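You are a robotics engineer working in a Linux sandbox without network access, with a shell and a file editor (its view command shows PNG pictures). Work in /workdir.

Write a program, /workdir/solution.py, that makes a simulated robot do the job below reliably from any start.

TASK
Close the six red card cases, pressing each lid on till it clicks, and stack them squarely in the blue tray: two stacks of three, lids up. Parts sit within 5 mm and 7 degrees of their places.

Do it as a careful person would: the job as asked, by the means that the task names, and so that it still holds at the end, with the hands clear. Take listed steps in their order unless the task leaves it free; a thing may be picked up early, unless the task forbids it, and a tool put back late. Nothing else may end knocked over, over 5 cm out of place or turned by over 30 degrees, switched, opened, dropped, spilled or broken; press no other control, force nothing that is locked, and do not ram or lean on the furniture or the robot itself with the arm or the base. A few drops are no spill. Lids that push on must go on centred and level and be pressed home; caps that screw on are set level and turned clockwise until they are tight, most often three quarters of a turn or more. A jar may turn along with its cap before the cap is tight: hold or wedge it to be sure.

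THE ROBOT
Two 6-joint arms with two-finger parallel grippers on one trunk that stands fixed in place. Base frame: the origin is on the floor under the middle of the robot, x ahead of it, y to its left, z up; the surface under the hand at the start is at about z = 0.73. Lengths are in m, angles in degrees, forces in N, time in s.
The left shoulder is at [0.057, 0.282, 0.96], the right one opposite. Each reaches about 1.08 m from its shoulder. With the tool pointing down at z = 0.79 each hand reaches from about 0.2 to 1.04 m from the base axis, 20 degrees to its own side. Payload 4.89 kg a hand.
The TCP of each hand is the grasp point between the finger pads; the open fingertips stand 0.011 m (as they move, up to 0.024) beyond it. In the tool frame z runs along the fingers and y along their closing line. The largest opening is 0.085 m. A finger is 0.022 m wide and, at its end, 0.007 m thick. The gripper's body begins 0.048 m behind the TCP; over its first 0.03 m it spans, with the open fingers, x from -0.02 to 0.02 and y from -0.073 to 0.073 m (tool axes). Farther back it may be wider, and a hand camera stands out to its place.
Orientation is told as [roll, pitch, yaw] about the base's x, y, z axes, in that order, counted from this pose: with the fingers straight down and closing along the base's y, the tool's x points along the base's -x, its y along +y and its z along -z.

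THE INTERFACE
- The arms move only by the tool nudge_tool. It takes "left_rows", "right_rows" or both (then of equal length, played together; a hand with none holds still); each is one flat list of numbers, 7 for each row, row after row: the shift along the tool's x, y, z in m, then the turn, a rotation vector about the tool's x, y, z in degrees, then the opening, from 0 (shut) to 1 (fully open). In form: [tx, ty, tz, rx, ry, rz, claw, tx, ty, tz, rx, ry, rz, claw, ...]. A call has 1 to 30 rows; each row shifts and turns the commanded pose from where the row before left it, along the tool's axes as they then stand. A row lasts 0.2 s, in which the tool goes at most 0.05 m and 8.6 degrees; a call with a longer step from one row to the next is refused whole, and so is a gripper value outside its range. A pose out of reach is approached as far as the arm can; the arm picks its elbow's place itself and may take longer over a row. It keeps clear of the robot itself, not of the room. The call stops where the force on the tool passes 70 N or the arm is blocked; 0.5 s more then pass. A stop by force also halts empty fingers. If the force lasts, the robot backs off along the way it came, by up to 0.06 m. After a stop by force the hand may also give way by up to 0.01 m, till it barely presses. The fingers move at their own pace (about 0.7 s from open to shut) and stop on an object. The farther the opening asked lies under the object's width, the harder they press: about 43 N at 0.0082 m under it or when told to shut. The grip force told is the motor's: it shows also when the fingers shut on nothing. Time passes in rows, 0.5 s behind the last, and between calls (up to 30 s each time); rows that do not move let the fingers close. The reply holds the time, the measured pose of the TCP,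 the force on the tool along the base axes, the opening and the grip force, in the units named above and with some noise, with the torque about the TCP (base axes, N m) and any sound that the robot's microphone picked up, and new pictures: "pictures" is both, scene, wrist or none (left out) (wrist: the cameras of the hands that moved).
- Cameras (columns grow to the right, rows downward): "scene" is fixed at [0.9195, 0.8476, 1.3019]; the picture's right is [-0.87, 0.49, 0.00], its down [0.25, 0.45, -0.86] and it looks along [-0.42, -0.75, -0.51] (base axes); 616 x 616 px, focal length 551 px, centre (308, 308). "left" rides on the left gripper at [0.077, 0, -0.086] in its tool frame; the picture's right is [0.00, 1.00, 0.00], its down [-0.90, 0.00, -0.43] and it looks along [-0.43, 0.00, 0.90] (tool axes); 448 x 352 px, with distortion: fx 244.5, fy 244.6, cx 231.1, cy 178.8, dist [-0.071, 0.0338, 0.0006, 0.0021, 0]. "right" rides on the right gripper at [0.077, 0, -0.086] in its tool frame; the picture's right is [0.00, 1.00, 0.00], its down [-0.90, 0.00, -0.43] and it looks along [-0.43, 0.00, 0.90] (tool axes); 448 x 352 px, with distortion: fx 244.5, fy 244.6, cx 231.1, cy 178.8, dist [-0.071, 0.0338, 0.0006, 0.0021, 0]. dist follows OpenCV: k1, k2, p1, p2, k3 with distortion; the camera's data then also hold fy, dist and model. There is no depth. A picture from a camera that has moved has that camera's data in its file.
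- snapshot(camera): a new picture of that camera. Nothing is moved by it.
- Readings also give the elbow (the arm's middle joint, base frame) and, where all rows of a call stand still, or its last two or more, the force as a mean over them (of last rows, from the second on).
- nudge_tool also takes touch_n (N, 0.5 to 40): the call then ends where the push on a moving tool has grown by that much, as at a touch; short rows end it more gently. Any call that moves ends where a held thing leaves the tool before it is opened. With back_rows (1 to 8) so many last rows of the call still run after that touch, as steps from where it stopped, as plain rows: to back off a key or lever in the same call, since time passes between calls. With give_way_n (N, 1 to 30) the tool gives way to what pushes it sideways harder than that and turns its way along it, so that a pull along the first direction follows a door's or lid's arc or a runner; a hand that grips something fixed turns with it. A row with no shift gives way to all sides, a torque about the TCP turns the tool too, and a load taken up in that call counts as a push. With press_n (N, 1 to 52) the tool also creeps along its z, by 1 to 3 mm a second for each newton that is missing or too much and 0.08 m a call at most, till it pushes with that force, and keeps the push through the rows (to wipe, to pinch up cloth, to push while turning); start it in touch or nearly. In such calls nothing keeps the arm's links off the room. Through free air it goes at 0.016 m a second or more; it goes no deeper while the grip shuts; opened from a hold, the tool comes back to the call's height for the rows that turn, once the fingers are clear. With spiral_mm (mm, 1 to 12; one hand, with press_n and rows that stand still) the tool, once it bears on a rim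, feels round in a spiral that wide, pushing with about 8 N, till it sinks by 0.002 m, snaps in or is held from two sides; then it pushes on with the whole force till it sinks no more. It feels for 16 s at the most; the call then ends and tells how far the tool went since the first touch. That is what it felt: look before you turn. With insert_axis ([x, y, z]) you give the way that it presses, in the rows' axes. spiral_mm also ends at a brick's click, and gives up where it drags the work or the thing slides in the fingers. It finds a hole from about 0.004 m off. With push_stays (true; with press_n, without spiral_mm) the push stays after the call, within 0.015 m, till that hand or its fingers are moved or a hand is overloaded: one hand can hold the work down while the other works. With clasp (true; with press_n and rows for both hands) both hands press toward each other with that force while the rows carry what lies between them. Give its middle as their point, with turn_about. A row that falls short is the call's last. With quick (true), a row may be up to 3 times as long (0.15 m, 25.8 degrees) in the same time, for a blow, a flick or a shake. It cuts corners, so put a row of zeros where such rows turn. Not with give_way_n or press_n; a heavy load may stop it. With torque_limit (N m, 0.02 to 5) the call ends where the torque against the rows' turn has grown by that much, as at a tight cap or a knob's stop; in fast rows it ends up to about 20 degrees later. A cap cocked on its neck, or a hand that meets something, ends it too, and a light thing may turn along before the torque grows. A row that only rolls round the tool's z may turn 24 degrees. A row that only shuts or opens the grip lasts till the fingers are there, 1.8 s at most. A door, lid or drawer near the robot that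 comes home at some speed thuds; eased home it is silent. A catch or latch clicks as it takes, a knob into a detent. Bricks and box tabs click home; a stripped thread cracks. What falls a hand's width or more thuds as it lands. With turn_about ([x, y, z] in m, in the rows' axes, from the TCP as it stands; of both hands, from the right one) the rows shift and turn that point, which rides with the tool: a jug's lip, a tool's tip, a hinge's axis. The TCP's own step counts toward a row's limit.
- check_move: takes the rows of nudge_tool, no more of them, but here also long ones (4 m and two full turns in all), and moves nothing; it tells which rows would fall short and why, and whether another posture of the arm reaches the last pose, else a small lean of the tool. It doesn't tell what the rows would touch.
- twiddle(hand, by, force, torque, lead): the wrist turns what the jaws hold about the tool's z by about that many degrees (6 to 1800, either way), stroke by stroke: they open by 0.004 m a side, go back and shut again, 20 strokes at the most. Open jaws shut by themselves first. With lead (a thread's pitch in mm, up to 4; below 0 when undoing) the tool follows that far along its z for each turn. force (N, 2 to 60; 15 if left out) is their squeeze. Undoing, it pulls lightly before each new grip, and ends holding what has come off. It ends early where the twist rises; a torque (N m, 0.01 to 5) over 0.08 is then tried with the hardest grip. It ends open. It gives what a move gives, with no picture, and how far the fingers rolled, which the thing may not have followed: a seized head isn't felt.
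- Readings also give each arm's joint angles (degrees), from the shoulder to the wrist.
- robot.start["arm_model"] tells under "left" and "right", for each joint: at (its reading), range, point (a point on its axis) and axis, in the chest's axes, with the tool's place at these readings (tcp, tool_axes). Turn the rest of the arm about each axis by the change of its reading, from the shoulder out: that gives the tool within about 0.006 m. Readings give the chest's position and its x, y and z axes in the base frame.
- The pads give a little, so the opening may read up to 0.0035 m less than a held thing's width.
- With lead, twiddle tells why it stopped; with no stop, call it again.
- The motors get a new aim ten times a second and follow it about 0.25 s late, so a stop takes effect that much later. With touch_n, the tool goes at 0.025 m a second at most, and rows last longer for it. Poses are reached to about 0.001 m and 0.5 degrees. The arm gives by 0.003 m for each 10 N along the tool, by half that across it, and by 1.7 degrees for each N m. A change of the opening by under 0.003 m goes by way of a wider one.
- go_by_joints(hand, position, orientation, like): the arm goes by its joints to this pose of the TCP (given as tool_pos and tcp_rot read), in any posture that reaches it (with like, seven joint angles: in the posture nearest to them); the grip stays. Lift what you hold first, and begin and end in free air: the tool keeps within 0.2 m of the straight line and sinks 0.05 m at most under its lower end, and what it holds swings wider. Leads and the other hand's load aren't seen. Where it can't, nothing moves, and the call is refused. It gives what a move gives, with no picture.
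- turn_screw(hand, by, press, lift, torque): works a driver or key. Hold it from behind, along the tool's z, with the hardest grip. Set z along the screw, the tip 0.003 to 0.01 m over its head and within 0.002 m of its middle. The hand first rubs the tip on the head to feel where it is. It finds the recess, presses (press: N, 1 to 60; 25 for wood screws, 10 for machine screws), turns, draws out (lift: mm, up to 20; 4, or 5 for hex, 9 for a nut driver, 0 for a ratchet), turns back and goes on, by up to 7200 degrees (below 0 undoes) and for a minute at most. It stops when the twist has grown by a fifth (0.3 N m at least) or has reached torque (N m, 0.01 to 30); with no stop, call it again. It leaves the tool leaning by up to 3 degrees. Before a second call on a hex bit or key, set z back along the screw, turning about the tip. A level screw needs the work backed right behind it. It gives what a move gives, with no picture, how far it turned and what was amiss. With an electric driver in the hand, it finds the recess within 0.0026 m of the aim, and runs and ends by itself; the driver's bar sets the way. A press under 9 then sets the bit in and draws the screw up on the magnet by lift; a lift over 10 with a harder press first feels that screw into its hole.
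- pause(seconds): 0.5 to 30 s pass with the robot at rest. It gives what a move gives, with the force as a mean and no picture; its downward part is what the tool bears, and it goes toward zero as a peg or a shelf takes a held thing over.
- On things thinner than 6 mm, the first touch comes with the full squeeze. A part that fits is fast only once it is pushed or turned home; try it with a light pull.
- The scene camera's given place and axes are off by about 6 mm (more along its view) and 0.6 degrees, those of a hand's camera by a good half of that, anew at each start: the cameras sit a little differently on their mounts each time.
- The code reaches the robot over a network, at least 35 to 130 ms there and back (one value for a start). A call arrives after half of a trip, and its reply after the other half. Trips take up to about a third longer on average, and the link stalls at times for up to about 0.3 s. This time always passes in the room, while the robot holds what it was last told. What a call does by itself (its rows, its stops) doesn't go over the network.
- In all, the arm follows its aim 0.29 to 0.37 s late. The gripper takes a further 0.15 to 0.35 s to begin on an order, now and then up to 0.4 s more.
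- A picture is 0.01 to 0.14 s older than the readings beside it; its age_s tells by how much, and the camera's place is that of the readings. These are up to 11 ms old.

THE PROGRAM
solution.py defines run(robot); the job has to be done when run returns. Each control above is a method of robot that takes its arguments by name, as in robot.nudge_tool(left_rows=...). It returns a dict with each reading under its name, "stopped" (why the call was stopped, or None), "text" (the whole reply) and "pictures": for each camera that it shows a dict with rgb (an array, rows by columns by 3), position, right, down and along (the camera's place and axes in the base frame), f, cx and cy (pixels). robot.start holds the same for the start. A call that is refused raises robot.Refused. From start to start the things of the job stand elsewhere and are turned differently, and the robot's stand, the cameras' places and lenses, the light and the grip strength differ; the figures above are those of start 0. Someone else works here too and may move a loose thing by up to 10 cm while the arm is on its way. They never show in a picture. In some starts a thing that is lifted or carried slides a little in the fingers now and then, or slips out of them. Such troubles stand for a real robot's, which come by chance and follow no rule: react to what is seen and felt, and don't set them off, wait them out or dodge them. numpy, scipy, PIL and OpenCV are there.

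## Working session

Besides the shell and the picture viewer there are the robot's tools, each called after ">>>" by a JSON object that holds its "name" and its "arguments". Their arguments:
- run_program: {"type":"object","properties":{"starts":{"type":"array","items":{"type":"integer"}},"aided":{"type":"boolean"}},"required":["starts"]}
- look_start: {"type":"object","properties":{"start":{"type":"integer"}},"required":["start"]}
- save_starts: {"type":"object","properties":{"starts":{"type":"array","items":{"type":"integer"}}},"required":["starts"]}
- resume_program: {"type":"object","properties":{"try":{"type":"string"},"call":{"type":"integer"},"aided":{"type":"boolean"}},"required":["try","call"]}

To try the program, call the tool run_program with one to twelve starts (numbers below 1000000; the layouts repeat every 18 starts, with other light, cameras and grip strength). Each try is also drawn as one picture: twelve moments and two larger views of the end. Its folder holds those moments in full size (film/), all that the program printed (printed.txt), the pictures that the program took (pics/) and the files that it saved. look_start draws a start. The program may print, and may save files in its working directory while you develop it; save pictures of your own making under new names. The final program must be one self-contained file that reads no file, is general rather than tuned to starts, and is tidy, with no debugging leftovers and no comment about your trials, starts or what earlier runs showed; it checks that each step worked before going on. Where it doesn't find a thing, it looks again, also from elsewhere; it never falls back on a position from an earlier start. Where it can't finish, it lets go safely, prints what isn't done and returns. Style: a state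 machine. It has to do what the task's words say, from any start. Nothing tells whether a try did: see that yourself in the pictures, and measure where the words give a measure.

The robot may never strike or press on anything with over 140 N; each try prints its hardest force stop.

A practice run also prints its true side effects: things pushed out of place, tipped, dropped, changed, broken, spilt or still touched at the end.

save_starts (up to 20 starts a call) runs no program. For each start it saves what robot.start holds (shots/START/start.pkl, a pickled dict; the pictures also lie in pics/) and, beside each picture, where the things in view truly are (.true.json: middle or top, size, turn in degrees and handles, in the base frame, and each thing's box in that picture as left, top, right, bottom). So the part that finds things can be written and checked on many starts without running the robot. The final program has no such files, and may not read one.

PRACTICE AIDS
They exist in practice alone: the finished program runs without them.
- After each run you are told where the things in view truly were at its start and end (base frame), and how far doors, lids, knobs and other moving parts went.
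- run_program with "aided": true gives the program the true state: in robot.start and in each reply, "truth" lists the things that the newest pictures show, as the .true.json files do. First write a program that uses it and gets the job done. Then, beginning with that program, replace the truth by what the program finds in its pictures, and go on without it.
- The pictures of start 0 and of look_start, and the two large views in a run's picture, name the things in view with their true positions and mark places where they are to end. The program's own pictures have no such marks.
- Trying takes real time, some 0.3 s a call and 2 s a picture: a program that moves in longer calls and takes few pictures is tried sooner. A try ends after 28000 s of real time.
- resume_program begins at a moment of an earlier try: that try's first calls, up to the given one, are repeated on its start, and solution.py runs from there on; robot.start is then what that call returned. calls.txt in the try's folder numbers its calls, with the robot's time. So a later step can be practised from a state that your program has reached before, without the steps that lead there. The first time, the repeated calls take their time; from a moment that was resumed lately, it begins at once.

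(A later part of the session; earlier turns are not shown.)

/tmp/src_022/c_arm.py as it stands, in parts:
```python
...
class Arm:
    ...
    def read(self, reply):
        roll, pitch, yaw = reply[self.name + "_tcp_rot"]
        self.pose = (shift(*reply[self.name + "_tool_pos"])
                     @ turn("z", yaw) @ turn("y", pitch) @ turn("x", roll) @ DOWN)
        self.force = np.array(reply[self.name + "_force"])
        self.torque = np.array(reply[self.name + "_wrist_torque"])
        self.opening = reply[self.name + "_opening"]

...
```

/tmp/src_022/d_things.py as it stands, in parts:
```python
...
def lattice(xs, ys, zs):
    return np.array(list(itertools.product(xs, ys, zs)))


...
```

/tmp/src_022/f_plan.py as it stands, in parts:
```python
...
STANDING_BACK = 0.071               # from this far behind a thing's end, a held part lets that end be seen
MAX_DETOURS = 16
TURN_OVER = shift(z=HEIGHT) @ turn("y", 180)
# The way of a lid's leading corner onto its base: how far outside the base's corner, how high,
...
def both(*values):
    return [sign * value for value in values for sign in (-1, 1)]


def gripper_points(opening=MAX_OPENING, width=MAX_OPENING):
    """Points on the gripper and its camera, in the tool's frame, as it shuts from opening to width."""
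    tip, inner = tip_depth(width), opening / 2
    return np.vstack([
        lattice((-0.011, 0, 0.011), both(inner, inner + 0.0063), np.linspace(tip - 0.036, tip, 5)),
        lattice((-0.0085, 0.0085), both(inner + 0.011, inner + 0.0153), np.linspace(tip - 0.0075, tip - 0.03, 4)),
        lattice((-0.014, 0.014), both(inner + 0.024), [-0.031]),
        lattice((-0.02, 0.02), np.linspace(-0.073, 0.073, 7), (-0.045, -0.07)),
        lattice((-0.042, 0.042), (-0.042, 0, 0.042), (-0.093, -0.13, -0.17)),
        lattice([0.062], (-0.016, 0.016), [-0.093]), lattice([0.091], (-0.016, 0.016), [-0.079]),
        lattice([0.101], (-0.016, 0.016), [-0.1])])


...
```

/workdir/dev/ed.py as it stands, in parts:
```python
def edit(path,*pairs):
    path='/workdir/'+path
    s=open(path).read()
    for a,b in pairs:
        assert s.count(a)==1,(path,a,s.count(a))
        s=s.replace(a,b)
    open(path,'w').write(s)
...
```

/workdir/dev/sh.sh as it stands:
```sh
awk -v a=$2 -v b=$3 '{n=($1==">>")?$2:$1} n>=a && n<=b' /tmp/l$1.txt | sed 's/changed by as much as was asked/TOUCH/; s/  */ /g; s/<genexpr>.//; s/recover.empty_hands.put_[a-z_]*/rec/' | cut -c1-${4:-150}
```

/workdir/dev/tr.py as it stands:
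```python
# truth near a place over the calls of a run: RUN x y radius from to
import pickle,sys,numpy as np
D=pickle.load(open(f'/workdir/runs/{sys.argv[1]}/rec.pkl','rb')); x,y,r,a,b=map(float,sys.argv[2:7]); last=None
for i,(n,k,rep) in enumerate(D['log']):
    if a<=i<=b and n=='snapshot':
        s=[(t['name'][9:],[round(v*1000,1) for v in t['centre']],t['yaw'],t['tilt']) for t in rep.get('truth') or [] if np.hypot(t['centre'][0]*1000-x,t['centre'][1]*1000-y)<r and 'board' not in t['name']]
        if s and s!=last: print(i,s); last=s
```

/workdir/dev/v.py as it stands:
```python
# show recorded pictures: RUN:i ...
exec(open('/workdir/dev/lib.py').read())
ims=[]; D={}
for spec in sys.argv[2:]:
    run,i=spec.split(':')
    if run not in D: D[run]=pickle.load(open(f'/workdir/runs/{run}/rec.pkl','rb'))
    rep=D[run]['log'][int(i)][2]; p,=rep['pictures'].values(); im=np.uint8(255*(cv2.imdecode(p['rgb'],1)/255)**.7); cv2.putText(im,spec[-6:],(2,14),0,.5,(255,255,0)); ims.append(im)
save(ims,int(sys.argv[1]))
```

>>> {"name": "run_program", "arguments": {"starts": [173,178,168,170,163,164,166,177], "aided": true}}

```text
start 173: the program ran to its end; ended at 1386 s after 710 calls; force stops 0; side effects: none; picture: runs/022_start173/film.png
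truly, at the start (base frame, m): red case base middle [0.769, 0.179, 0.753], turned 128.0 degrees; red case base middle [1.004, 0.222, 0.753], turned 42.0 degrees; red case base middle [0.969, 0.027, 0.753], turned -137.0 degrees; red case base middle [0.412, -0.21, 0.753], turned -138.0 degrees; red case base middle [0.627, -0.196, 0.753], turned -142.0 degrees; red case base middle [0.573, -0.369, 0.753], turned -133.0 degrees; red case lid middle [0.948, 0.356, 0.752], turned 58.0 degrees; red case lid middle [0.892, 0.109, 0.753], turned 47.0 degrees; red case lid middle [1.083, 0.14, 0.753], turned -133.0 degrees; red case lid middle [0.524, -0.097, 0.753], turned -133.0 degrees; red case lid middle [0.492, -0.29, 0.753], turned -138.0 degrees; red case lid middle [0.668, 0.056, 0.753], turned 147.0 degrees; stacking tray middle [0.78, -0.066, 0.749], turned -135.0 degrees; closing kit board middle [0.752, -0.038, 0.748], turned -135.0 degrees; blue t-shirt middle [0.786, -0.635, 0.774]
truly, at the end (base frame, m): red case base middle [0.738, -0.107, 0.784], turned 135.0 degrees; red case base middle [0.821, -0.025, 0.759], turned -45.0 degrees; red case base middle [0.738, -0.106, 0.809], turned -45.0 degrees; red case base middle [0.819, -0.024, 0.809], turned -45.0 degrees; red case base middle [0.819, -0.025, 0.784], turned -45.0 degrees; red case lid middle [0.738, -0.107, 0.787], turned 135.0 degrees; red case lid middle [0.821, -0.025, 0.762], turned -45.0 degrees; red case lid middle [0.738, -0.106, 0.762], turned -45.0 degrees; red case lid middle [0.738, -0.106, 0.812], turned -45.0 degrees; red case lid middle [0.819, -0.024, 0.812], turned -45.0 degrees; red case lid middle [0.819, -0.025, 0.787], turned -45.0 degrees
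practice drop lid [0.82  0.081 0.787]
CLOSE: dropped
CLOSE: practice perch
CLOSE: practice perch
practice drop lid [ 0.664 -0.044  0.786]
CLOSE: dropped
practice drop lid [ 0.652 -0.248  0.789]
CLOSE: dropped
PICK: the lid is not where it was
CLOSE: practice perch
STACK: practice perch
Done: six closed cases stand in the tray, in two stacks of three.

start 178: the program ran to its end; ended at 1157 s after 663 calls; force stops 0; side effects: none; picture: runs/022_start178/film.png
truly, at the start (base frame, m): red case base middle [0.741, 0.21, 0.753], turned -87.0 degrees; red case base middle [0.853, 0.367, 0.753], turned 87.0 degrees; red case base middle [0.966, 0.205, 0.753], turned -92.0 degrees; red case base middle [0.74, -0.357, 0.753], turned -93.0 degrees; red case base middle [0.87, -0.202, 0.753], turned 112.0 degrees; red case base middle [0.966, -0.355, 0.753], turned -88.0 degrees; red case lid middle [0.738, 0.367, 0.753], turned -92.0 degrees; red case lid middle [0.853, 0.208, 0.753], turned 92.0 degrees; red case lid middle [0.967, 0.365, 0.753], turned -88.0 degrees; red case lid middle [0.739, -0.198, 0.753], turned -88.0 degrees; red case lid middle [0.853, -0.357, 0.753], turned -93.0 degrees; red case lid middle [0.735, -0.048, 0.753], turned -94.0 degrees
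truly, at the end (base frame, m): red case base middle [0.898, 0.064, 0.809], turned -180.0 degrees; red case base middle [0.898, 0.064, 0.784], turned 0.0 degrees; red case base middle [0.898, 0.064, 0.759], turned 180.0 degrees; red case base middle [0.898, -0.052, 0.809], turned -180.0 degrees; red case base middle [0.898, -0.052, 0.784], turned 0.0 degrees; red case lid middle [0.898, 0.064, 0.787], turned -180.0 degrees; red case lid middle [0.898, 0.064, 0.762], turned 0.0 degrees; red case lid middle [0.898, -0.052, 0.812], turned 180.0 degrees; red case lid middle [0.899, -0.053, 0.762], turned 0.0 degrees; red case lid middle [0.898, 0.064, 0.812], turned 0.0 degrees; red case lid middle [0.898, -0.052, 0.787], turned 0.0 degrees; ribbed case lid middle [0.42, 0.74, 0.864], turned -7.0 degrees; reject base with a missing corner middle [0.57, 0.71, 0.861], turned 98.0 degrees
CLOSE: practice perch
practice drop lid [0.743 0.189 0.806]
CLOSE: dropped
CLOSE: practice perch
practice drop lid [ 0.821 -0.076  0.787]
CLOSE: dropped
practice drop lid [ 0.902 -0.286  0.789]
CLOSE: dropped
CLOSE: practice perch
CLOSE: practice perch
Done: six closed cases stand in the tray, in two stacks of three.

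start 168: the program ran to its end; ended at 1033 s after 577 calls; force stops 0; side effects: none; picture: runs/022_start168/film.png
truly, at the start (base frame, m): red case base middle [0.722, 0.219, 0.753], turned -108.0 degrees; red case base middle [0.853, 0.417, 0.753], turned 87.0 degrees; red case base middle [0.966, 0.255, 0.753], turned -92.0 degrees; red case base middle [0.729, -0.367, 0.753], turned 67.0 degrees; red case base middle [0.742, -0.159, 0.753], turned 179.0 degrees; red case base middle [0.966, -0.305, 0.753], turned -88.0 degrees; red case lid middle [0.738, 0.417, 0.753], turned -92.0 degrees; red case lid middle [0.853, 0.258, 0.753], turned 92.0 degrees; red case lid middle [0.967, 0.415, 0.753], turned -88.0 degrees; red case lid middle [0.767, 0.05, 0.753], turned -98.0 degrees; red case lid middle [0.853, -0.307, 0.753], turned -93.0 degrees; red case lid middle [0.968, -0.145, 0.753], turned 88.0 degrees; reject base with a missing corner middle [0.57, 0.76, 0.861], turned 98.0 degrees
truly, at the end (base frame, m): red case base middle [0.897, 0.113, 0.759], turned -180.0 degrees; red case base middle [0.9, 0.112, 0.809], turned -1.0 degrees; red case base middle [0.898, 0.113, 0.784], turned -179.0 degrees; red case base middle [0.899, -0.002, 0.784], turned 0.0 degrees; red case base middle [0.899, -0.003, 0.809], turned 0.0 degrees; red case lid middle [0.897, -0.002, 0.762], turned -180.0 degrees; red case lid middle [0.897, 0.113, 0.762], turned 0.0 degrees; red case lid middle [0.899, -0.002, 0.787], turned 0.0 degrees; red case lid middle [0.898, 0.113, 0.787], turned -180.0 degrees; red case lid middle [0.9, 0.112, 0.812], turned 180.0 degrees; red case lid middle [0.899, -0.003, 0.812], turned -180.0 degrees;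 reject base with a missing corner middle [0.57, 0.76, 0.861], turned 98.0 degrees; ribbed case lid middle [0.42, 0.79, 0.864], turned -7.0 degrees; card case middle [0.42, 0.79, 0.861], turned -7.0 degrees; ribbed case lid middle [0.24, 0.78, 0.864], turned 2.0 degrees; card case middle [0.24, 0.78, 0.861], turned 2.0 degrees
CLOSE: practice perch
practice drop lid [0.836 0.277 0.791]
CLOSE: dropped
SLIDE: the base is not where it was
practice drop base [ 0.734 -0.128  0.791]
MOVE: dropped
practice drop upturned lid [0.87  0.414 0.79 ]
MOVE: dropped
Done: six closed cases stand in the tray, in two stacks of three.

start 170: the program ran to its end; ended at 1383 s after 745 calls; force stops 0; side effects: none; picture: runs/022_start170/film.png
truly, at the start (base frame, m): red case base middle [0.749, 0.22, 0.753], turned 23.0 degrees; red case base middle [1.004, 0.293, 0.753], turned 42.0 degrees; red case base middle [0.969, 0.098, 0.753], turned -137.0 degrees; red case base middle [0.342, -0.189, 0.752], turned -150.0 degrees; red case base middle [0.59, -0.097, 0.753], turned 124.0 degrees; red case base middle [0.573, -0.298, 0.753], turned -133.0 degrees; red case lid middle [0.951, 0.431, 0.75], turned -163.0 degrees; red case lid middle [0.892, 0.18, 0.753], turned 47.0 degrees; red case lid middle [1.083, 0.21, 0.753], turned -133.0 degrees; red case lid middle [0.552, 0.052, 0.753], turned -141.0 degrees; red case lid middle [0.492, -0.219, 0.753], turned -138.0 degrees; red case lid middle [0.688, -0.186, 0.753], turned 43.0 degrees; stacking tray middle [0.78, 0.005, 0.749], turned -135.0 degrees; closing kit board middle [0.752, 0.033, 0.748], turned -135.0 degrees
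truly, at the end (base frame, m): red case base middle [0.822, 0.046, 0.809], turned 135.0 degrees; red case base middle [0.822, 0.045, 0.784], turned 135.0 degrees; red case base middle [0.74, -0.037, 0.809], turned -45.0 degrees; red case base middle [0.821, 0.045, 0.759], turned 135.0 degrees; red case base middle [0.74, -0.036, 0.784], turned -45.0 degrees; red case lid middle [0.822, 0.046, 0.812], turned -45.0 degrees; red case lid middle [0.74, -0.037, 0.812], turned 135.0 degrees; red case lid middle [0.822, 0.045, 0.787], turned -45.0 degrees; red case lid middle [0.74, -0.036, 0.787], turned -45.0 degrees; red case lid middle [0.821, 0.045, 0.762], turned -45.0 degrees; red case lid middle [0.74, -0.036, 0.762], turned -46.0 degrees; blue t-shirt middle [0.786, -0.564, 0.774]
CLOSE: practice perch
PICK: the upturned lid is not where it was
CLOSE: practice perch
CLOSE: practice perch
practice drop lid [ 0.595 -0.107  0.809]
CLOSE: dropped
CLOSE: practice perch
practice drop lid [ 0.638 -0.167  0.796]
CLOSE: dropped
practice drop lid [ 0.606 -0.069  0.789]
CLOSE: dropped
practice drop case [0.664 0.038 0.794]
STACK: dropped
Done: six closed cases stand in the tray, in two stacks of three.

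start 163: the program ran to its end; ended at 1137 s after 666 calls; force stops 0; side effects: none; picture: runs/022_start163/film.png
truly, at the start (base frame, m): red case base middle [0.532, 0.156, 0.753], turned 132.0 degrees; red case base middle [0.653, 0.467, 0.753], turned 87.0 degrees; red case base middle [0.766, 0.305, 0.753], turned -92.0 degrees; red case base middle [0.537, -0.194, 0.753], turned 109.0 degrees; red case base middle [0.654, -0.098, 0.753], turned 94.0 degrees; red case base middle [0.779, -0.344, 0.752], turned -84.0 degrees; red case lid middle [0.508, 0.456, 0.753], turned 79.0 degrees; red case lid middle [0.653, 0.308, 0.753], turned 92.0 degrees; red case lid middle [0.767, 0.465, 0.753], turned -88.0 degrees; red case lid middle [0.52, -0.012, 0.753], turned -61.0 degrees; red case lid middle [0.653, -0.257, 0.753], turned -93.0 degrees; red case lid middle [0.768, -0.095, 0.753], turned 88.0 degrees; closing kit board middle [0.658, 0.105, 0.748], turned -90.0 degrees; stacking tray middle [0.698, 0.105, 0.749], turned -90.0 degrees
truly, at the end (base frame, m): red case base middle [0.697, 0.163, 0.759], turned 180.0 degrees; red case base middle [0.698, 0.163, 0.809], turned 0.0 degrees; red case base middle [0.698, 0.162, 0.784], turned 180.0 degrees; red case base middle [0.697, 0.047, 0.784], turned -180.0 degrees; red case base middle [0.698, 0.047, 0.809], turned 0.0 degrees; red case lid middle [0.698, 0.046, 0.762], turned 0.0 degrees; red case lid middle [0.697, 0.163, 0.762], turned 180.0 degrees; red case lid middle [0.698, 0.162, 0.787], turned 0.0 degrees; red case lid middle [0.697, 0.047, 0.787], turned 0.0 degrees; red case lid middle [0.698, 0.163, 0.812], turned 180.0 degrees; red case lid middle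 [0.698, 0.047, 0.812], turned 0.0 degrees; reject base with a missing corner middle [0.37, 0.81, 0.861], turned 98.0 degrees
CLOSE: practice perch
CLOSE: practice perch
practice drop lid [0.649 0.393 0.798]
CLOSE: dropped
CLOSE: practice perch
CLOSE: practice perch
practice drop lid [0.672 0.001 0.79 ]
CLOSE: dropped
practice drop lid [ 0.671 -0.082  0.804]
CLOSE: dropped
Done: six closed cases stand in the tray, in two stacks of three.

start 164: the program ran to its end; ended at 1639 s after 849 calls; force stops 0; side effects: none; picture: runs/022_start164/film.png
truly, at the start (base frame, m): red case base middle [0.636, 0.01, 0.753], turned -30.0 degrees; red case base middle [0.753, 0.417, 0.753], turned 87.0 degrees; red case base middle [0.866, 0.255, 0.753], turned -92.0 degrees; red case base middle [0.62, -0.389, 0.753], turned -78.0 degrees; red case base middle [0.754, -0.148, 0.753], turned 94.0 degrees; red case base middle [0.866, -0.305, 0.753], turned -88.0 degrees; red case lid middle [0.604, 0.492, 0.75], turned -86.0 degrees; red case lid middle [0.713, 0.261, 0.753], turned -142.0 degrees; red case lid middle [0.867, 0.415, 0.753], turned -88.0 degrees; red case lid middle [0.632, -0.203, 0.753], turned 77.0 degrees; red case lid middle [0.753, -0.307, 0.753], turned -93.0 degrees; red case lid middle [0.868, -0.145, 0.753], turned 88.0 degrees
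truly, at the end (base frame, m): red case base middle [0.796, -0.004, 0.809], turned -180.0 degrees; red case base middle [0.798, 0.113, 0.809], turned 0.0 degrees; red case base middle [0.798, 0.113, 0.759], turned 180.0 degrees; red case base middle [0.797, -0.003, 0.784], turned 0.0 degrees; red case base middle [0.796, -0.003, 0.759], turned 180.0 degrees; red case base middle [0.796, 0.113, 0.784], turned 0.0 degrees; red case lid middle [0.798, 0.113, 0.812], turned -180.0 degrees; red case lid middle [0.798, 0.113, 0.762], turned 180.0 degrees; red case lid middle [0.796, 0.113, 0.787], turned 180.0 degrees; red case lid middle [0.796, -0.003, 0.762], turned 180.0 degrees; red case lid middle [0.797, -0.003, 0.787], turned -180.0 degrees; red case lid middle [0.796, -0.004, 0.812], turned 0.0 degrees; reject base with a missing corner middle [0.47, 0.76, 0.861], turned 98.0 degrees; ribbed case lid middle [0.32, 0.79, 0.864], turned -7.0 degrees; card case middle [0.32, 0.79, 0.861], turned -7.0 degrees
practice drop lid [0.743 0.284 0.791]
CLOSE: dropped
CLOSE: practice perch
practice drop lid [ 0.752 -0.246  0.792]
CLOSE: dropped
CLOSE: the lid is no longer held as it was taken
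practice drop lid [ 0.798 -0.24   0.8  ]
CLOSE: dropped
CLOSE: practice perch
CLOSE: the lid is no longer held as it was taken
CLOSE: the lid is no longer held as it was taken
CLOSE: practice perch
PICK: the lid is not where it was
CLOSE: practice perch
Done: six closed cases stand in the tray, in two stacks of three.

start 166: the program ran to its end; ended at 1484 s after 879 calls; force stops 0; side effects: none; picture: runs/022_start166/film.png
truly, at the start (base frame, m): red case base middle [0.573, 0.033, 0.753], turned -50.0 degrees; red case base middle [0.703, 0.417, 0.753], turned 87.0 degrees; red case base middle [0.816, 0.255, 0.753], turned -92.0 degrees; red case base middle [0.59, -0.307, 0.753], turned -93.0 degrees; red case base middle [0.704, -0.148, 0.753], turned 94.0 degrees; red case base middle [0.816, -0.305, 0.753], turned -88.0 degrees; red case lid middle [0.574, 0.333, 0.753], turned 160.0 degrees; red case lid middle [0.703, 0.258, 0.753], turned 92.0 degrees; red case lid middle [0.817, 0.415, 0.753], turned -88.0 degrees; red case lid middle [0.569, -0.147, 0.753], turned -53.0 degrees; red case lid middle [0.703, -0.307, 0.753], turned -93.0 degrees; red case lid middle [0.818, -0.145, 0.753], turned 88.0 degrees; stacking tray middle [0.748, 0.055, 0.749], turned -90.0 degrees; closing kit board middle [0.708, 0.055, 0.748], turned -90.0 degrees
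truly, at the end (base frame, m): red case base middle [0.748, -0.004, 0.759], turned 180.0 degrees; red case base middle [0.748, 0.112, 0.784], turned 0.0 degrees; red case base middle [0.748, 0.114, 0.759], turned 180.0 degrees; red case base middle [0.747, -0.003, 0.809], turned 0.0 degrees; red case base middle [0.748, -0.003, 0.784], turned 180.0 degrees; red case base middle [0.75, 0.114, 0.809], turned 180.0 degrees; red case lid middle [0.748, -0.003, 0.787], turned 180.0 degrees; red case lid middle [0.748, 0.114, 0.762], turned 0.0 degrees; red case lid middle [0.748, -0.004, 0.762], turned 180.0 degrees; red case lid middle [0.747, -0.003, 0.812], turned 0.0 degrees; red case lid middle [0.748, 0.112, 0.787], turned 0.0 degrees; red case lid middle [0.75, 0.114, 0.812], turned 0.0 degrees; reject base with a missing corner middle [0.42, 0.76, 0.861], turned 98.0 degrees
HAND_OVER: the upturned lid slipped out of the left hand
practice drop lid [0.799 0.35  0.797]
CLOSE: dropped
CLOSE: practice perch
practice drop lid [ 0.698 -0.207  0.803]
CLOSE: dropped
CLOSE: the lid is no longer held as it was taken
CLOSE: practice perch
CLOSE: practice perch
practice drop case [ 0.606 -0.002  0.795]
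STACK: dropped
practice drop case [ 0.685 -0.038  0.843]
STACK: dropped
SLIDE: a finger comes down on something
SLIDE: a finger comes down on something
SLIDE: a finger comes down on something
SLIDE: a finger comes down on something
SLIDE: a finger comes down on something
Done: six closed cases stand in the tray, in two stacks of three.

start 177: the program ran to its end; ended at 1150 s after 623 calls; force stops 0; side effects: none; picture: runs/022_start177/film.png
truly, at the start (base frame, m): red case base middle [0.673, 0.232, 0.753], turned -115.0 degrees; red case base middle [0.794, 0.531, 0.753], turned -101.0 degrees; red case base middle [0.916, 0.305, 0.753], turned -92.0 degrees; red case base middle [0.677, -0.35, 0.751], turned -119.0 degrees; red case base middle [0.804, -0.098, 0.753], turned 94.0 degrees; red case base middle [0.916, -0.255, 0.753], turned -88.0 degrees; red case lid middle [0.659, 0.563, 0.749], turned 103.0 degrees; red case lid middle [0.803, 0.308, 0.753], turned 92.0 degrees; red case lid middle [0.917, 0.465, 0.753], turned -88.0 degrees; red case lid middle [0.675, -0.056, 0.753], turned -163.0 degrees; red case lid middle [0.803, -0.257, 0.753], turned -93.0 degrees; red case lid middle [0.918, -0.095, 0.753], turned 88.0 degrees; closing kit board middle [0.808, 0.105, 0.748], turned -90.0 degrees; stacking tray middle [0.848, 0.105, 0.749], turned -90.0 degrees
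truly, at the end (base frame, m): red case base middle [0.848, 0.162, 0.784], turned 0.0 degrees; red case base middle [0.846, 0.163, 0.759], turned 0.0 degrees; red case base middle [0.848, 0.164, 0.809], turned 0.0 degrees; red case base middle [0.847, 0.046, 0.784], turned 0.0 degrees; red case base middle [0.849, 0.047, 0.809], turned 0.0 degrees; red case lid middle [0.846, 0.163, 0.762], turned 180.0 degrees; red case lid middle [0.848, 0.164, 0.812], turned 1.0 degrees; red case lid middle [0.847, 0.046, 0.787], turned 0.0 degrees; red case lid middle [0.849, 0.047, 0.812], turned 0.0 degrees; red case lid middle [0.848, 0.162, 0.787], turned 0.0 degrees; red case lid middle [0.847, 0.047, 0.762], turned 0.0 degrees; reject base with a missing corner middle [0.52, 0.81, 0.861], turned 98.0 degrees
CLOSE: practice perch
practice drop lid [0.751 0.144 0.791]
CLOSE: dropped
CLOSE: practice perch
STACK: practice perch
practice drop case [0.835 0.177 0.812]
STACK: dropped
Done: six closed cases stand in the tray, in two stacks of three.
```

```bash
cd /workdir; timeout 560 python dev/c1.py 022_start166; grep ">>" /tmp/l166.txt | tail -9
```

```text
   >> 515 STACK: dropped
   >> 626 practice drop case [ 0.7 -0.0  0.8]
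   >> 628 STACK: dropped
   >> 662 SLIDE: a finger comes down on something
   >> 696 SLIDE: a finger comes down on something
   >> 729 SLIDE: a finger comes down on something
   >> 763 SLIDE: a finger comes down on something
   >> 795 SLIDE: a finger comes down on something
   >> 878 Done: six closed cases stand in the tray, in two stacks of three.
```

```bash
cd /workdir; export OMP_NUM_THREADS=1; sh dev/sh.sh 166 626 830 170 | grep -v "look_around\|settle" | head -60; python dev/tr.py 022_start166 700 -30 130 629 830 | tail -12;  python dev/s3.py 022_start166 631; python dev/v.py 3 022_start166:651 022_start166:641 022_start166:644
```

```text
626 stack/sight/sight r 11 t 1120.8 [683.9 -37.9 861.3] err [-0.8 3.1 2.7] F [ 0.3 -0.3 -1.0] T [0.0, -0.01, 0.01] 0.0798 
 >> 626 practice drop case [ 0.7 -0.0 0.8]
627 stack/sight/sight r 4 t 1122.7 [684.0 -38.0 861.3] err [ 0.1 -0.1 -0.0] F [-0.3 0.2 0.5] T [0.0, 0.0, 0.0] 0.0853 
628 stack/sight/sight r 6 t 1124.6 [684.1 -39.2 890.8] err [ 0.1 -1.2 -0.5] F [ 0.4 -0.1 0.0] T [-0.02, 0.02, -0.02] 0.0001 
 >> 628 STACK: dropped
629 recover/empty_hands/grip r 1 t 1126.0 [684.2 -39.2 890.8] err [ 0.1 -0.3 -0.1] F [-0.3 -0.3 1.6] T [-0.02, 0.01, 0.02] 0.016 
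630 recover/empty_hands r 2 t 1127.1 [684.6 -40.1 941.0] err [ 0.6 -1.2 0.2] F [ 0.4 -0.5 0.1] T [0.0, 0.03, 0.0] 0.016 
652 slide/hover/park r 10 t 1154.7 [ 448.8 -421.9 1001.8] err [-1.2 -1.9 1.8] F [-0.2 0.3 -0.2] T [-0.01, -0.03, -0.01] 0.0852 
653 slide/hover/travel l 10 t 1157.4 [660.4 -96.5 808.7] err [ 2.6 0.6 -1.8] F [ 0.0 -0.8 0.5] T [0.0, -0.03, 0.02] 0.0851 
654 slide/hover/look pic left
656 slide/straddle/feel l 18 t 1161.8 [656.9 -96.7 781.2] err [-0.8 0.2 17.7] F [-0.6 -0.4 0.0] T [0.01, -0.01, 0.02] 0.0851 11 (left): TOUCH; 
659 slide/straddle/feel l 18 t 1166.5 [660.0 -95.4 782.8] err [ 1.3 0.0 19.1] F [0.2 0.6 1.3] T [-0.05, -0.02, 0.0] 0.0851 9 (left): TOUCH; 
662 slide/straddle/feel l 18 t 1171.5 [656.6 -98.1 779.3] err [-0.0 0.2 16.1] F [0.3 0.1 0.0] T [0.03, 0.02, -0.02] 0.0851 10 (left): TOUCH; 
 >> 662 SLIDE: a finger comes down on something
663 recover/empty_hands l 2 t 1172.6 [ 651.4 -104.2 829.5] err [-1.0 -0.5 0.7] F [ 0.5 -0.4 0.0] T [0.01, -0.05, -0.02] 0.0851 
685 slide/hover/park l 10 t 1199.6 [450.6 418.6 999.0] err [ 0.6 -1.4 -1.0] F [-0.3 0.1 -0.5] T [-0.03, 0.04, 0.0] 0.0851 
686 slide/hover/travel r 30 t 1206.3 [659.3 -97.1 809.3] err [ 1.5 0.7 -1.2] F [ 0.1 -0.6 0.2] T [-0.04, 0.04, 0.02] 0.0852 
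687 slide/hover/travel r 2 t 1207.5 [658.3 -97.9 810.7] err [ 0.5 -0.1 0.2] F [ 0.5 -0.5 0.4] T [0.01, 0.0, 0.02] 0.0852 
688 slide/hover/look pic right
690 slide/straddle/feel r 18 t 1211.5 [658.0 -97.0 779.5] err [ 0.5 1.1 16.0] F [-1.5 -0.6 -0.3] T [0.01, -0.01, 0.0] 0.0852 10 (right): TOUCH; 
692 slide/straddle/feel r 18 t 1215.5 [ 655.8 -100.0 778.5] err [-0.6 -0.5 15.3] F [-0.6 -0.8 0.6] T [0.04, -0.03, 0.04] 0.0852 11 (right): TOUCH; 
696 slide/straddle/feel r 18 t 1221.6 [659.5 -97.7 778.8] err [ 0.9 -1.0 15.1] F [0.1 0.2 1.3] T [0.08, -0.04, 0.0] 0.0852 10 (right): TOUCH; 
 >> 696 SLIDE: a finger comes down on something
697 recover/empty_hands r 2 t 1222.7 [ 655.0 -103.6 827.9] err [-0.4 0.0 -0.4] F [-0.3 0.4 -0.2] T [0.01, -0.01, 0.03] 0.0852 
719 slide/hover/park r 10 t 1250.9 [ 449.7 -422.4 1001.5] err [-0.3 -2.4 1.5] F [ 0.2 -0.4 -0.5] T [0.04, 0.01, 0.0] 0.0852 
720 slide/hover/travel l 10 t 1253.6 [ 656.1 -100.6 810.5] err [-1.8 -2.8 0.0] F [ 0.4 -0.3 -0.1] T [0.0, 0.01, 0.01] 0.0851 
721 slide/hover/look pic left
725 slide/straddle/feel l 18 t 1260.1 [658.2 -96.4 779.7] err [ 0.5 1.1 16.2] F [-0.5 -0.7 0.9] T [0.06, -0.03, -0.01] 0.0851 11 (left): TOUCH; 
727 slide/straddle/feel l 18 t 1263.6 [659.2 -95.9 781.5] err [ 0.4 0.2 17.8] F [ 0.6 0.2 -0.1] T [-0.01, 0.03, -0.03] 0.0851 9 (left): TOUCH; 
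729 slide/straddle/feel l 18 t 1267.6 [656.5 -98.8 778.1] err [-0.2 0.1 14.9] F [-0.3 -0.2 0.2] T [0.04, -0.05, 0.0] 0.0851 11 (left): TOUCH; 
 >> 729 SLIDE: a finger comes down on something
730 recover/empty_hands l 2 t 1268.7 [ 653.2 -104.5 827.6] err [1.1 0.1 0.0] F [ 0.6 0.3 -0.3] T [0.0, 0.02, -0.04] 0.0851 
752 slide/hover/park l 10 t 1296.0 [448.8 419.4 997.3] err [-1.2 -0.6 -2.7] F [ 0.4 -0.2 -0.2] T [0.0, 0.03, -0.01] 0.0851 
753 slide/hover/travel r 30 t 1302.8 [659.9 -97.6 812.6] err [ 1.7 -0.2 2.1] F [0.5 1.0 0.0] T [0.0, -0.03, -0.01] 0.0852 
754 slide/hover/travel r 2 t 1303.9 [659.4 -96.9 811.0] err [1.2 0.5 0.5] F [0.5 0.5 0.1] T [-0.02, 0.01, 0.01] 0.0852 
755 slide/hover/look pic right
758 slide/straddle/feel r 18 t 1309.1 [657.0 -97.1 778.8] err [-0.7 0.7 15.3] F [-0.2 -0.7 1.6] T [0.02, -0.05, 0.01] 0.0852 10 (right): TOUCH; 
761 slide/straddle/feel r 18 t 1314.1 [657.8 -99.1 778.5] err [ 1.1 0.1 15.3] F [-0.7 0.7 1.2] T [0.08, -0.06, 0.01] 0.0852 11 (right): TOUCH; 
763 slide/straddle/feel r 18 t 1318.1 [658.4 -96.4 779.0] err [-0.4 -0.0 15.3] F [ 0.0 -0.4 1.2] T [0.08, -0.04, -0.01] 0.0852 11 (right): TOUCH; 
 >> 763 SLIDE: a finger comes down on something
764 recover/empty_hands r 2 t 1319.3 [ 653.4 -102.9 828.6] err [-0.8 -0.8 0.1] F [ 0.9 -0.3 -0.8] T [-0.01, -0.03, 0.0] 0.0852 
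786 slide/hover/park l 10 t 1347.3 [450.3 421.1 999.1] err [ 0.3 1.1 -0.9] F [0.3 0.1 0.4] T [-0.04, -0.04, -0.02] 0.0851 
787 slide/hover/travel r 12 t 1350.4 [660.5 -96.2 810.1] err [ 2.6 1.2 -0.4] F [0.6 0.3 1.1] T [-0.01, -0.01, 0.02] 0.0852 
788 slide/hover/look pic right
791 slide/straddle/feel r 18 t 1355.7 [656.7 -98.4 778.4] err [-1.2 -0.7 14.9] F [-0.3 -0.8 0.2] T [0.04, -0.05, 0.02] 0.0852 11 (right): TOUCH; 
793 slide/straddle/feel r 18 t 1359.8 [659.1 -96.6 778.5] err [ 0.1 -0.3 14.8] F [ 0.4 -1.2 0.6] T [0.01, -0.02, -0.02] 0.0852 11 (right): TOUCH; 
795 slide/straddle/feel r 18 t 1363.7 [657.2 -98.7 777.9] err [ 0.3 0.4 14.7] F [-0.6 0.3 0.0] T [0.03, 0.0, 0.02] 0.0852 11 (right): TOUCH; 
 >> 795 SLIDE: a finger comes down on something
796 recover/empty_hands r 2 t 1364.8 [ 651.5 -104.4 827.6] err [-1.6 -0.5 0.1] F [-0.4 -0.7 0.1] T [-0.02, 0.0, -0.03] 0.0852 
818 pick/hover/park r 10 t 1391.1 [ 450.3 -421.1 998.5] err [ 0.3 -1.1 -1.5] F [-0.6 0.2 -0.2] T [0.02, 0.02, -0.02] 0.0852 
819 pick/hover/travel l 15 t 1394.8 [749.9 -1.8 862.1] err [-0.7 -1.2 -0.4] F [ 0.4 0.2 -0.3] T [0.0, 0.03, 0.0] 0.0851 
820 pick/hover/look pic left
822 pick/straddle/feel l 18 t 1400.6 [751.2 1.3 814.3] err [ 0.4 1.3 -1.2] F [-1.1 -0.8 -0.2] T [0.02, -0.04, 0.02] 0.0851 
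823 pick/take/grip l 1 t 1402.8 [751.2 1.3 814.6] err [ 0.1 0.3 -0.0] F [0.5 0.2 0.9] T [-0.01, -0.02, -0.01] 0.08 
824 pick l 2 t 1403.9 [750.8 2.3 860.1] err [-0.4 1.1 -1.5] F [-0.6 0.2 -0.5] T [-0.01, -0.02, 0.0] 0.08 
825 stack/sight/sight l 6 t 1405.9 [615.3 -3.0 862.7] err [0.5 0.7 0.8] F [ 0.7 -0.3 -0.5] T [0.0, -0.01, 0.01] 0.08 
826 stack/sight/sight/look pic left
827 stack/sight/sight l 5 t 1407.9 [722.0 -4.3 862.8] err [ 1.2 -1.0 1.0] F [ 0.7 0.1 -1.8] T [0.03, -0.02, 0.03] 0.08 
828 stack/sight/sight/look pic left
829 stack/lower l 2 t 1409.3 [748.2 -4.3 854.3] err [-0.4 -1.1 -0.6] F [-0.3 -1.1 -0.8] T [0.0, 0.02, -0.02] 0.08 
635 [('base', [748.0, -4.0, 759.0], 180.0, 0), ('base', [747.0, -4.0, 809.0], 0.0, 0), ('base', [748.0, -3.0, 784.0], 180.0, 0), ('base', [658.0, -96.0, 753.0], -37.0, 0), ('lid', [748.0, -3.0, 787.0], 180.0, 0), ('lid', [748.0, -4.0, 762.0], 180.0, 0), ('lid', [747.0, -4.0, 812.0], 0.0, 0), ('lid', [658.0, -96.0, 756.0], 143.0, 0)]
638 [('base', [748.0, -4.0, 759.0], 180.0, 0), ('base', [747.0, -4.0, 809.0], 0.0, 0), ('base', [748.0, -3.0, 784.0], 180.0, 0), ('base', [658.0, -96.0, 753.0], -37.0, 0), ('lid', [748.0, -3.0, 787.0], 180.0, 0), ('lid', [748.0, -4.0, 762.0], 180.0, 0), ('lid', [747.0, -4.0, 812.0], 0.0, 0), ('lid', [658.0, -96.0, 756.0], 143.0, 0), ('tray', [748.0, 55.0, 749.0], -90.0, 0)]
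665 [('base', [748.0, -4.0, 759.0], 180.0, 0), ('base', [747.0, -3.0, 809.0], 0.0, 0), ('base', [748.0, -3.0, 784.0], 180.0, 0), ('base', [658.0, -96.0, 753.0], -37.0, 0), ('lid', [748.0, -3.0, 787.0], 180.0, 0), ('lid', [748.0, -4.0, 762.0], 180.0, 0), ('lid', [747.0, -3.0, 812.0], 0.0, 0), ('lid', [658.0, -96.0, 756.0], 143.0, 0), ('tray', [748.0, 55.0, 749.0], -90.0, 0)]
699 [('base', [748.0, -4.0, 759.0], 180.0, 0), ('base', [748.0, -2.0, 809.0], -1.0, 0), ('base', [748.0, -3.0, 784.0], 180.0, 0), ('base', [658.0, -96.0, 753.0], -37.0, 0), ('lid', [748.0, -3.0, 787.0], 180.0, 0), ('lid', [748.0, -4.0, 762.0], 180.0, 0), ('lid', [748.0, -2.0, 812.0], -1.0, 0), ('lid', [658.0, -96.0, 756.0], 143.0, 0), ('tray', [748.0, 55.0, 749.0], -90.0, 0)]
735 [('base', [748.0, -4.0, 759.0], 180.0, 0), ('base', [748.0, -2.0, 809.0], -1.0, 0), ('base', [748.0, -3.0, 784.0], 180.0, 0), ('base', [658.0, -96.0, 753.0], -37.0, 0), ('lid', [748.0, -3.0, 787.0], 180.0, 0), ('lid', [748.0, -4.0, 762.0], 180.0, 0), ('lid', [748.0, -2.0, 812.0], -1.0, 0), ('lid', [658.0, -96.0, 756.0], 143.0, 0)]
738 [('base', [748.0, -4.0, 759.0], 180.0, 0), ('base', [748.0, -2.0, 809.0], -1.0, 0), ('base', [748.0, -3.0, 784.0], 180.0, 0), ('base', [658.0, -96.0, 753.0], -37.0, 0), ('lid', [748.0, -3.0, 787.0], 180.0, 0), ('lid', [748.0, -4.0, 762.0], 180.0, 0), ('lid', [748.0, -2.0, 812.0], -1.0, 0), ('lid', [658.0, -96.0, 756.0], 143.0, 0), ('tray', [748.0, 55.0, 749.0], -90.0, 0)]
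766 [('base', [748.0, -4.0, 759.0], 180.0, 0), ('base', [749.0, -1.0, 809.0], -1.0, 0), ('base', [748.0, -3.0, 784.0], 180.0, 0), ('base', [658.0, -96.0, 753.0], -37.0, 0), ('lid', [748.0, -3.0, 787.0], 180.0, 0), ('lid', [748.0, -4.0, 762.0], 180.0, 0), ('lid', [749.0, -1.0, 812.0], -1.0, 0), ('lid', [658.0, -96.0, 756.0], 143.0, 0), ('tray', [748.0, 55.0, 749.0], -90.0, 0)]
769 [('base', [748.0, -4.0, 759.0], 180.0, 0), ('base', [749.0, -1.0, 809.0], -1.0, 0), ('base', [748.0, -3.0, 784.0], 180.0, 0), ('base', [658.0, -96.0, 753.0], -37.0, 0), ('lid', [748.0, -3.0, 787.0], 180.0, 0), ('lid', [748.0, -4.0, 762.0], 180.0, 0), ('lid', [749.0, -1.0, 812.0], -1.0, 0), ('lid', [658.0, -96.0, 756.0], 143.0, 0)]
772 [('base', [748.0, -4.0, 759.0], 180.0, 0), ('base', [749.0, -1.0, 809.0], -1.0, 0), ('base', [748.0, -3.0, 784.0], 180.0, 0), ('base', [658.0, -96.0, 753.0], -37.0, 0), ('lid', [748.0, -3.0, 787.0], 180.0, 0), ('lid', [748.0, -4.0, 762.0], 180.0, 0), ('lid', [749.0, -1.0, 812.0], -1.0, 0), ('lid', [658.0, -96.0, 756.0], 143.0, 0), ('tray', [748.0, 55.0, 749.0], -90.0, 0)]
798 [('base', [748.0, -4.0, 759.0], 180.0, 0), ('base', [750.0, 0.0, 809.0], -1.0, 0), ('base', [748.0, -3.0, 784.0], 180.0, 0), ('base', [658.0, -96.0, 753.0], -37.0, 0), ('lid', [748.0, -3.0, 787.0], 180.0, 0), ('lid', [748.0, -4.0, 762.0], 180.0, 0), ('lid', [750.0, 0.0, 812.0], -1.0, 0), ('lid', [658.0, -96.0, 756.0], 143.0, 0), ('tray', [748.0, 55.0, 749.0], -90.0, 0)]
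826 [('base', [748.0, -4.0, 759.0], 180.0, 0), ('base', [615.0, -3.0, 857.0], 0.0, 1), ('base', [748.0, -3.0, 784.0], 180.0, 0), ('base', [658.0, -96.0, 753.0], -37.0, 0), ('lid', [748.0, -3.0, 787.0], 180.0, 0), ('lid', [748.0, -4.0, 762.0], 180.0, 0), ('lid', [615.0, -3.0, 860.0], 0.0, 1), ('lid', [658.0, -96.0, 756.0], 143.0, 0), ('tray', [748.0, 55.0, 749.0], -90.0, 0)]
828 [('base', [748.0, -4.0, 759.0], 180.0, 0), ('base', [721.0, -4.0, 857.0], 0.0, 1), ('base', [748.0, -3.0, 784.0], 180.0, 0), ('base', [658.0, -96.0, 753.0], -37.0, 0), ('lid', [748.0, -3.0, 787.0], 180.0, 0), ('lid', [748.0, -4.0, 762.0], 180.0, 0), ('lid', [721.0, -4.0, 860.0], 0.0, 1), ('lid', [658.0, -96.0, 756.0], 143.0, 0), ('tray', [748.0, 55.0, 749.0], -90.0, 0)]
```

```bash
cd /workdir; export OMP_NUM_THREADS=1; cat > /tmp/e1.py <<'EOF'
exec(open('/workdir/dev/ed.py').read())
edit('src/f_plan.py',
('''        lattice((-0.0085, 0.0085), both(inner + 0.011, inner + 0.0153), np.linspace(tip - 0.0075, tip - 0.03, 4)),
        lattice((-0.014, 0.014), both(inner + 0.024), [-0.031]),
        lattice((-0.02, 0.02), np.linspace(-0.073, 0.073, 7), (-0.045, -0.07)),
        lattice((-0.042, 0.042), (-0.042, 0, 0.042), (-0.093, -0.13, -0.17)),
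        lattice([0.062], (-0.016, 0.016), [-0.093]), lattice([0.091], (-0.016, 0.016), [-0.079]),
        lattice([0.101], (-0.016, 0.016), [-0.1])])
''','''        lattice((-0.0085, 0, 0.0085), both(inner + 0.011, inner + 0.0153), np.linspace(tip - 0.0075, tip - 0.03, 4)),
        lattice(np.linspace(-0.014, 0.014, 5), both(inner + 0.024), [-0.031]),
        lattice(np.linspace(-0.02, 0.02, 5), np.linspace(-0.073, 0.073, 13), [-0.045]),
        lattice((-0.02, 0.02), np.linspace(-0.073, 0.073, 7), [-0.07]),
        lattice((-0.042, 0.042), np.linspace(-0.042, 0.042, 5), (-0.093, -0.13, -0.17)),
        *(lattice([x], (-0.016, 0, 0.016), [z]) for x, z in CAMERA_EDGES)])
'''),
('''MAX_DETOURS = 16
''','''CAMERA_EDGES = ((0.062, -0.093), (0.091, -0.079), (0.101, -0.1))       # x and z in the tool's frame
MAX_DETOURS = 16
'''))
EOF
python /tmp/e1.py; sed -n 1,200p dev/fake.py | head -120
```

```text
exec(open('/workdir/dev/lib.py').read())
import json,time
np.set_printoptions(precision=3,suppress=True,linewidth=160)
def layout(s):
    T={}
    for c in('scene','left','right'):
        for t in json.load(open(f'/workdir/shots/{s}/pics/000_{c}.true.json'))['things']: T[(t['name'],tuple(t['centre']))]=t
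    import os
    if os.path.exists('/workdir/dev/layouts.pkl'):
        L=pickle.load(open('/workdir/dev/layouts.pkl','rb'))
        if s in L: return L[s]
    return list(T.values())
class Fake:
    class Refused(Exception): pass
    def __init__(s,n,seed=0,trouble=0.0,move=None):
        s.start=pickle.load(open(f'/workdir/shots/{n%18}/start.pkl','rb')); s.rng=np.random.default_rng(seed); s.trouble=trouble
        T=layout(n%18); s.t=0; s.calls=0; s.pics=0; s.notes=[]
        b=[t for t in T if 'board' in t['name']][0]
        M=np.eye(4) if move is None else shift(*move[:2])@shift(*b['centre'][:2])@turn('z',move[2])@shift(*-np.array(b['centre'][:2]))
        B=M@flat_pose(*b['centre'][:2],BOARD_Z,b['yaw']); s.w=World(Thing(TRAY,B@shift(y=.04)),Thing(RAIL,B@shift(y=.166)))
        for t in T:
            if 'case' in t['name']:
                k=true_kind(t); tilt=abs(wrap(t['tilt'],180)); P=M@flat_pose(*t['centre'],t['yaw'])
                if tilt:
                    loc=apply(inverse(s.w.board),P[:3,3])[:2]; ax=np.argmax(np.abs(loc)-BOARD_HALF); d=s.w.board[:3,ax]*np.sign(loc[ax])
                    R=spin(np.radians(tilt)*np.cross([0,0,1],d)); P[:3,:3]=R[:3,:3]@P[:3,:3]
                s.w.parts.append(Thing(k,P@shift(z=-.011)))
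        s.arms={h:Arm(h,s.start) for h in('left','right')}
        for a in s.arms.values():
            a.held=None; a.true_mount=shift(*s.rng.normal(0,.003,3))@spin(s.rng.normal(0,.005,3)); a.f=np.zeros(3); a.tq=np.zeros(3)
    def note(s,m): s.notes.append(m)
    def support(s,part):
        top=BOARD_Z if s.w.overhang(part.pose[:3,3])<0 else TABLE_Z; rim=None
        pts=apply(part.pose,lattice(np.linspace(-.062,.062,9),np.linspace(-.0395,.0395,7),[0]))
        loc=apply(inverse(s.w.tray.pose),pts)
        if ((abs(loc[:,0])<.106)&(abs(loc[:,1])<.0705)).any():
            top=BOARD_Z+(.0057 if ((abs(abs(loc[:,0])-.058)<.043)&(abs(loc[:,1])<.0655)).all() else .014)
        for o in s.w.parts:
            if o is part or any(a.held and a.held[0] is o for a in s.arms.values()) or o.pose[2,3]>part.pose[2,3]+.001: continue
            loc=apply(inverse(o.pose),pts)
            if (np.abs(loc[:,:2])<HALF).all(1).any():
                z=o.pose[2,3]+o.kind.height
                if part.kind is LID and o.kind is BASE:
                    off=apply(inverse(o.pose),part.pose[:3,3])[:2]
                    if tilt_of(part.pose)>1 and np.abs(off).max()<.007: s.hooked=o
                    if getattr(s,'hooked',None) is o:
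                        if np.abs(off).max()>.009: s.hooked=None
                        if tilt_of(part.pose)<1 and loc[:,2].min()<.022: o.pose=o.pose@shift(*(off-np.clip(off,-.0009,.0009)))
                        z=o.pose[2,3]+.004; rim=o
                if z>top: top=z
        return top,rim
    def nudge_tool(s,touch_n=None,**rows):
        s.calls+=1; stopped=None; heard=''
        R={h[:-5]:np.array(v).reshape(-1,7) for h,v in rows.items()}
        assert len({len(v) for v in R.values()})==1
        for v in R.values():
            assert len(v)<=30 and np.linalg.norm(v[:,:3],axis=1).max()<=.05 and np.linalg.norm(v[:,3:6],axis=1).max()<=8.6 and 0<=v[:,6].min()<=v[:,6].max()<=1,v
        for i in range(len(v)):
            s.t+=.2
            for h,v in R.items():
                a=s.arms[h]; r=v[i]; sub=10 if touch_n else 2
                for k in range(sub):
                    if k==0: P0=a.aim
                    a.aim=P0@shift(*r[:3]*(k+1)/sub)@spin(np.radians(r[3:6])*(k+1)/sub); a.pose=a.aim; a.f=np.zeros(3); a.tq=np.zeros(3); pen=0
                    if a.held:
                        part,rel=a.held; part.pose=a.pose@rel
                        if part.kind in(LID,UPTURNED) and part.pose[2,2]<-0.0:
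                            part.kind=LID if part.kind is UPTURNED else UPTURNED
                            for o in s.arms.values():
                                if o.held and o.held[0] is part: o.held=(part,o.held[1]@TURN_OVER)
                            part.pose=part.pose@TURN_OVER
                        top,base=s.support(part); pen=top-part.pose[2,3]
                        if pen>0.0002 and tilt_of(part.pose)<20:
                            a.pose=raised(a.aim,pen); part.pose=raised(part.pose,pen); a.f[2]=pen/.0003
                            for o in s.w.of(BASE):
                                if apart(o.pose,part.pose)<.01: c=o.pose[:3,3]-part.pose[:3,3]; c[2]=0; c=c/(np.linalg.norm(c)+1e-9)*.05; a.tq=np.cross(c,a.f)
                            if base is not None and pen>.0025:
                                heard='heard: snap'; s.w.parts.remove(base); part.kind=CASE; part.pose=raised(part.pose,base.pose[2,3]-part.pose[2,3]); a.held=(part,inverse(a.pose)@part.pose)
                            if pen>.008: s.note(f'RAM {pen:.3f}')
                    if touch_n and not a.held and a.opening>.084 and abs(apply(P0,r[:3])[2]-P0[2,3])<.001:
                        for o in s.w.parts:
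                            xx=-.011*np.sign(a.pose[2,0])*(abs(a.pose[2,0])>.2); q=apply(inverse(o.pose),apply(a.pose,[[xx,-.0425,.011],[xx,.0425,.011]])); w=.0368 if o.kind is BASE else .0395
                            if abs(q[:,0]).max()<.01 and abs(q[:,1].mean())<.01 and q[:,2].max()<.0215: o.pose=o.pose@shift(y=min(0,q[:,1].max()-w)+max(0,q[:,1].min()+w)); s.drawn=o
                    else: s.drawn=None
                    keep=s.w.parts; s.w.parts=[p for p in keep if not (p.kind is BASE and apart(p.pose,a.pose)<.012) and p is not s.drawn and not any(o.held and o.held[0] is p for o in s.arms.values())]; hit=s.w.blocked(apply(a.pose,gripper_points(max(a.opening,.002),a.opening)),-.0003,s.pinched(a)).any(); s.w.parts=keep
                    if hit and not touch_n: s.note(f'COLLISION {h} {a.pose[:3,3]}')
                    if touch_n and (hit or a.f[2]>touch_n): stopped='the force on the tool changed by as much as was asked'; a.aim=a.pose; break
                lo,hi=a.low.copy(),a.high.copy(); a.low=lo-[4,4,8,4,8,4]; a.high=hi+[4,4,4,4,8,4]
                if a.joints(a.pose) is None: s.note(f'SHORT {h} {a.pose[:3,3]}')
                a.low,a.high=lo,hi
                s.fingers(a,r[6]*.085)
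                if a.held and np.linalg.norm(r[:3])>.02 and s.rng.random()<s.trouble*.02:
                    part,rel=a.held
                    if s.rng.random()<.5: a.held=(part,rel@shift(s.rng.normal(0,.005))); s.note('slide')
                    else: a.held=None; a.opening=0; s.settle(part); s.note('slip'); stopped=f'({h} hand): it left the tool'
            if len(R)==2 or True:
                L,Rr=s.arms.values()
                d=np.linalg.norm(apply(L.pose,gripper_points(.085))[:,None]-apply(Rr.pose,gripper_points(.085))[None],axis=2).min() if np.linalg.norm(L.pose[:3,3]-Rr.pose[:3,3])<.35 else 1
                if d<.006: s.note(f'HANDS {d:.3f}')
            if stopped: break
        if s.rng.random()<s.trouble*.01:
            loose=[p for p in s.w.parts if p.lies_flat]
            if loose:
                p=loose[s.rng.integers(len(loose))]; sp=[q for q in s.w.free_spots(p) if .02<apart(q,p.pose)<.1]
                if sp and not any(np.linalg.norm(a.pose[:3,3]-p.pose[:3,3])<.15 for a in s.arms.values()): p.pose=sp[s.rng.integers(len(sp))]; s.note('moved')
        s.t+=.75
        rep=dict(stopped=stopped,text=heard,time=round(s.t,1))
        for h,a in s.arms.items():
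            rep[h+'_tool_pos']=a.pose[:3,3]; rep[h+'_tcp_rot']=Rotation.from_matrix((a.pose@DOWN)[:3,:3]).as_euler('xyz',degrees=True)
            rep[h+'_force']=a.f; rep[h+'_wrist_torque']=a.tq; rep[h+'_opening']=a.opening
        return rep
    def pinched(s,a):
        for p in s.w.parts:
            loc=apply(inverse(p.pose),a.pose[:3,3])
            if a.opening<.03 and p.kind in(BASE,UPTURNED) and (np.abs(loc[:2])<HALF+.02).all() and loc[2]<.07: return p
    def settle(s,part):
        part.pose=flat_pose(*part.pose[:3,3],yaw_of(part.pose)); top,_=s.support(part)
        if part.pose[2,3]-top>.004: s.note(f'DROP {part.pose[2,3]-top:.3f}')
        part.pose[2,3]=top
    def fingers(s,a,want):
```

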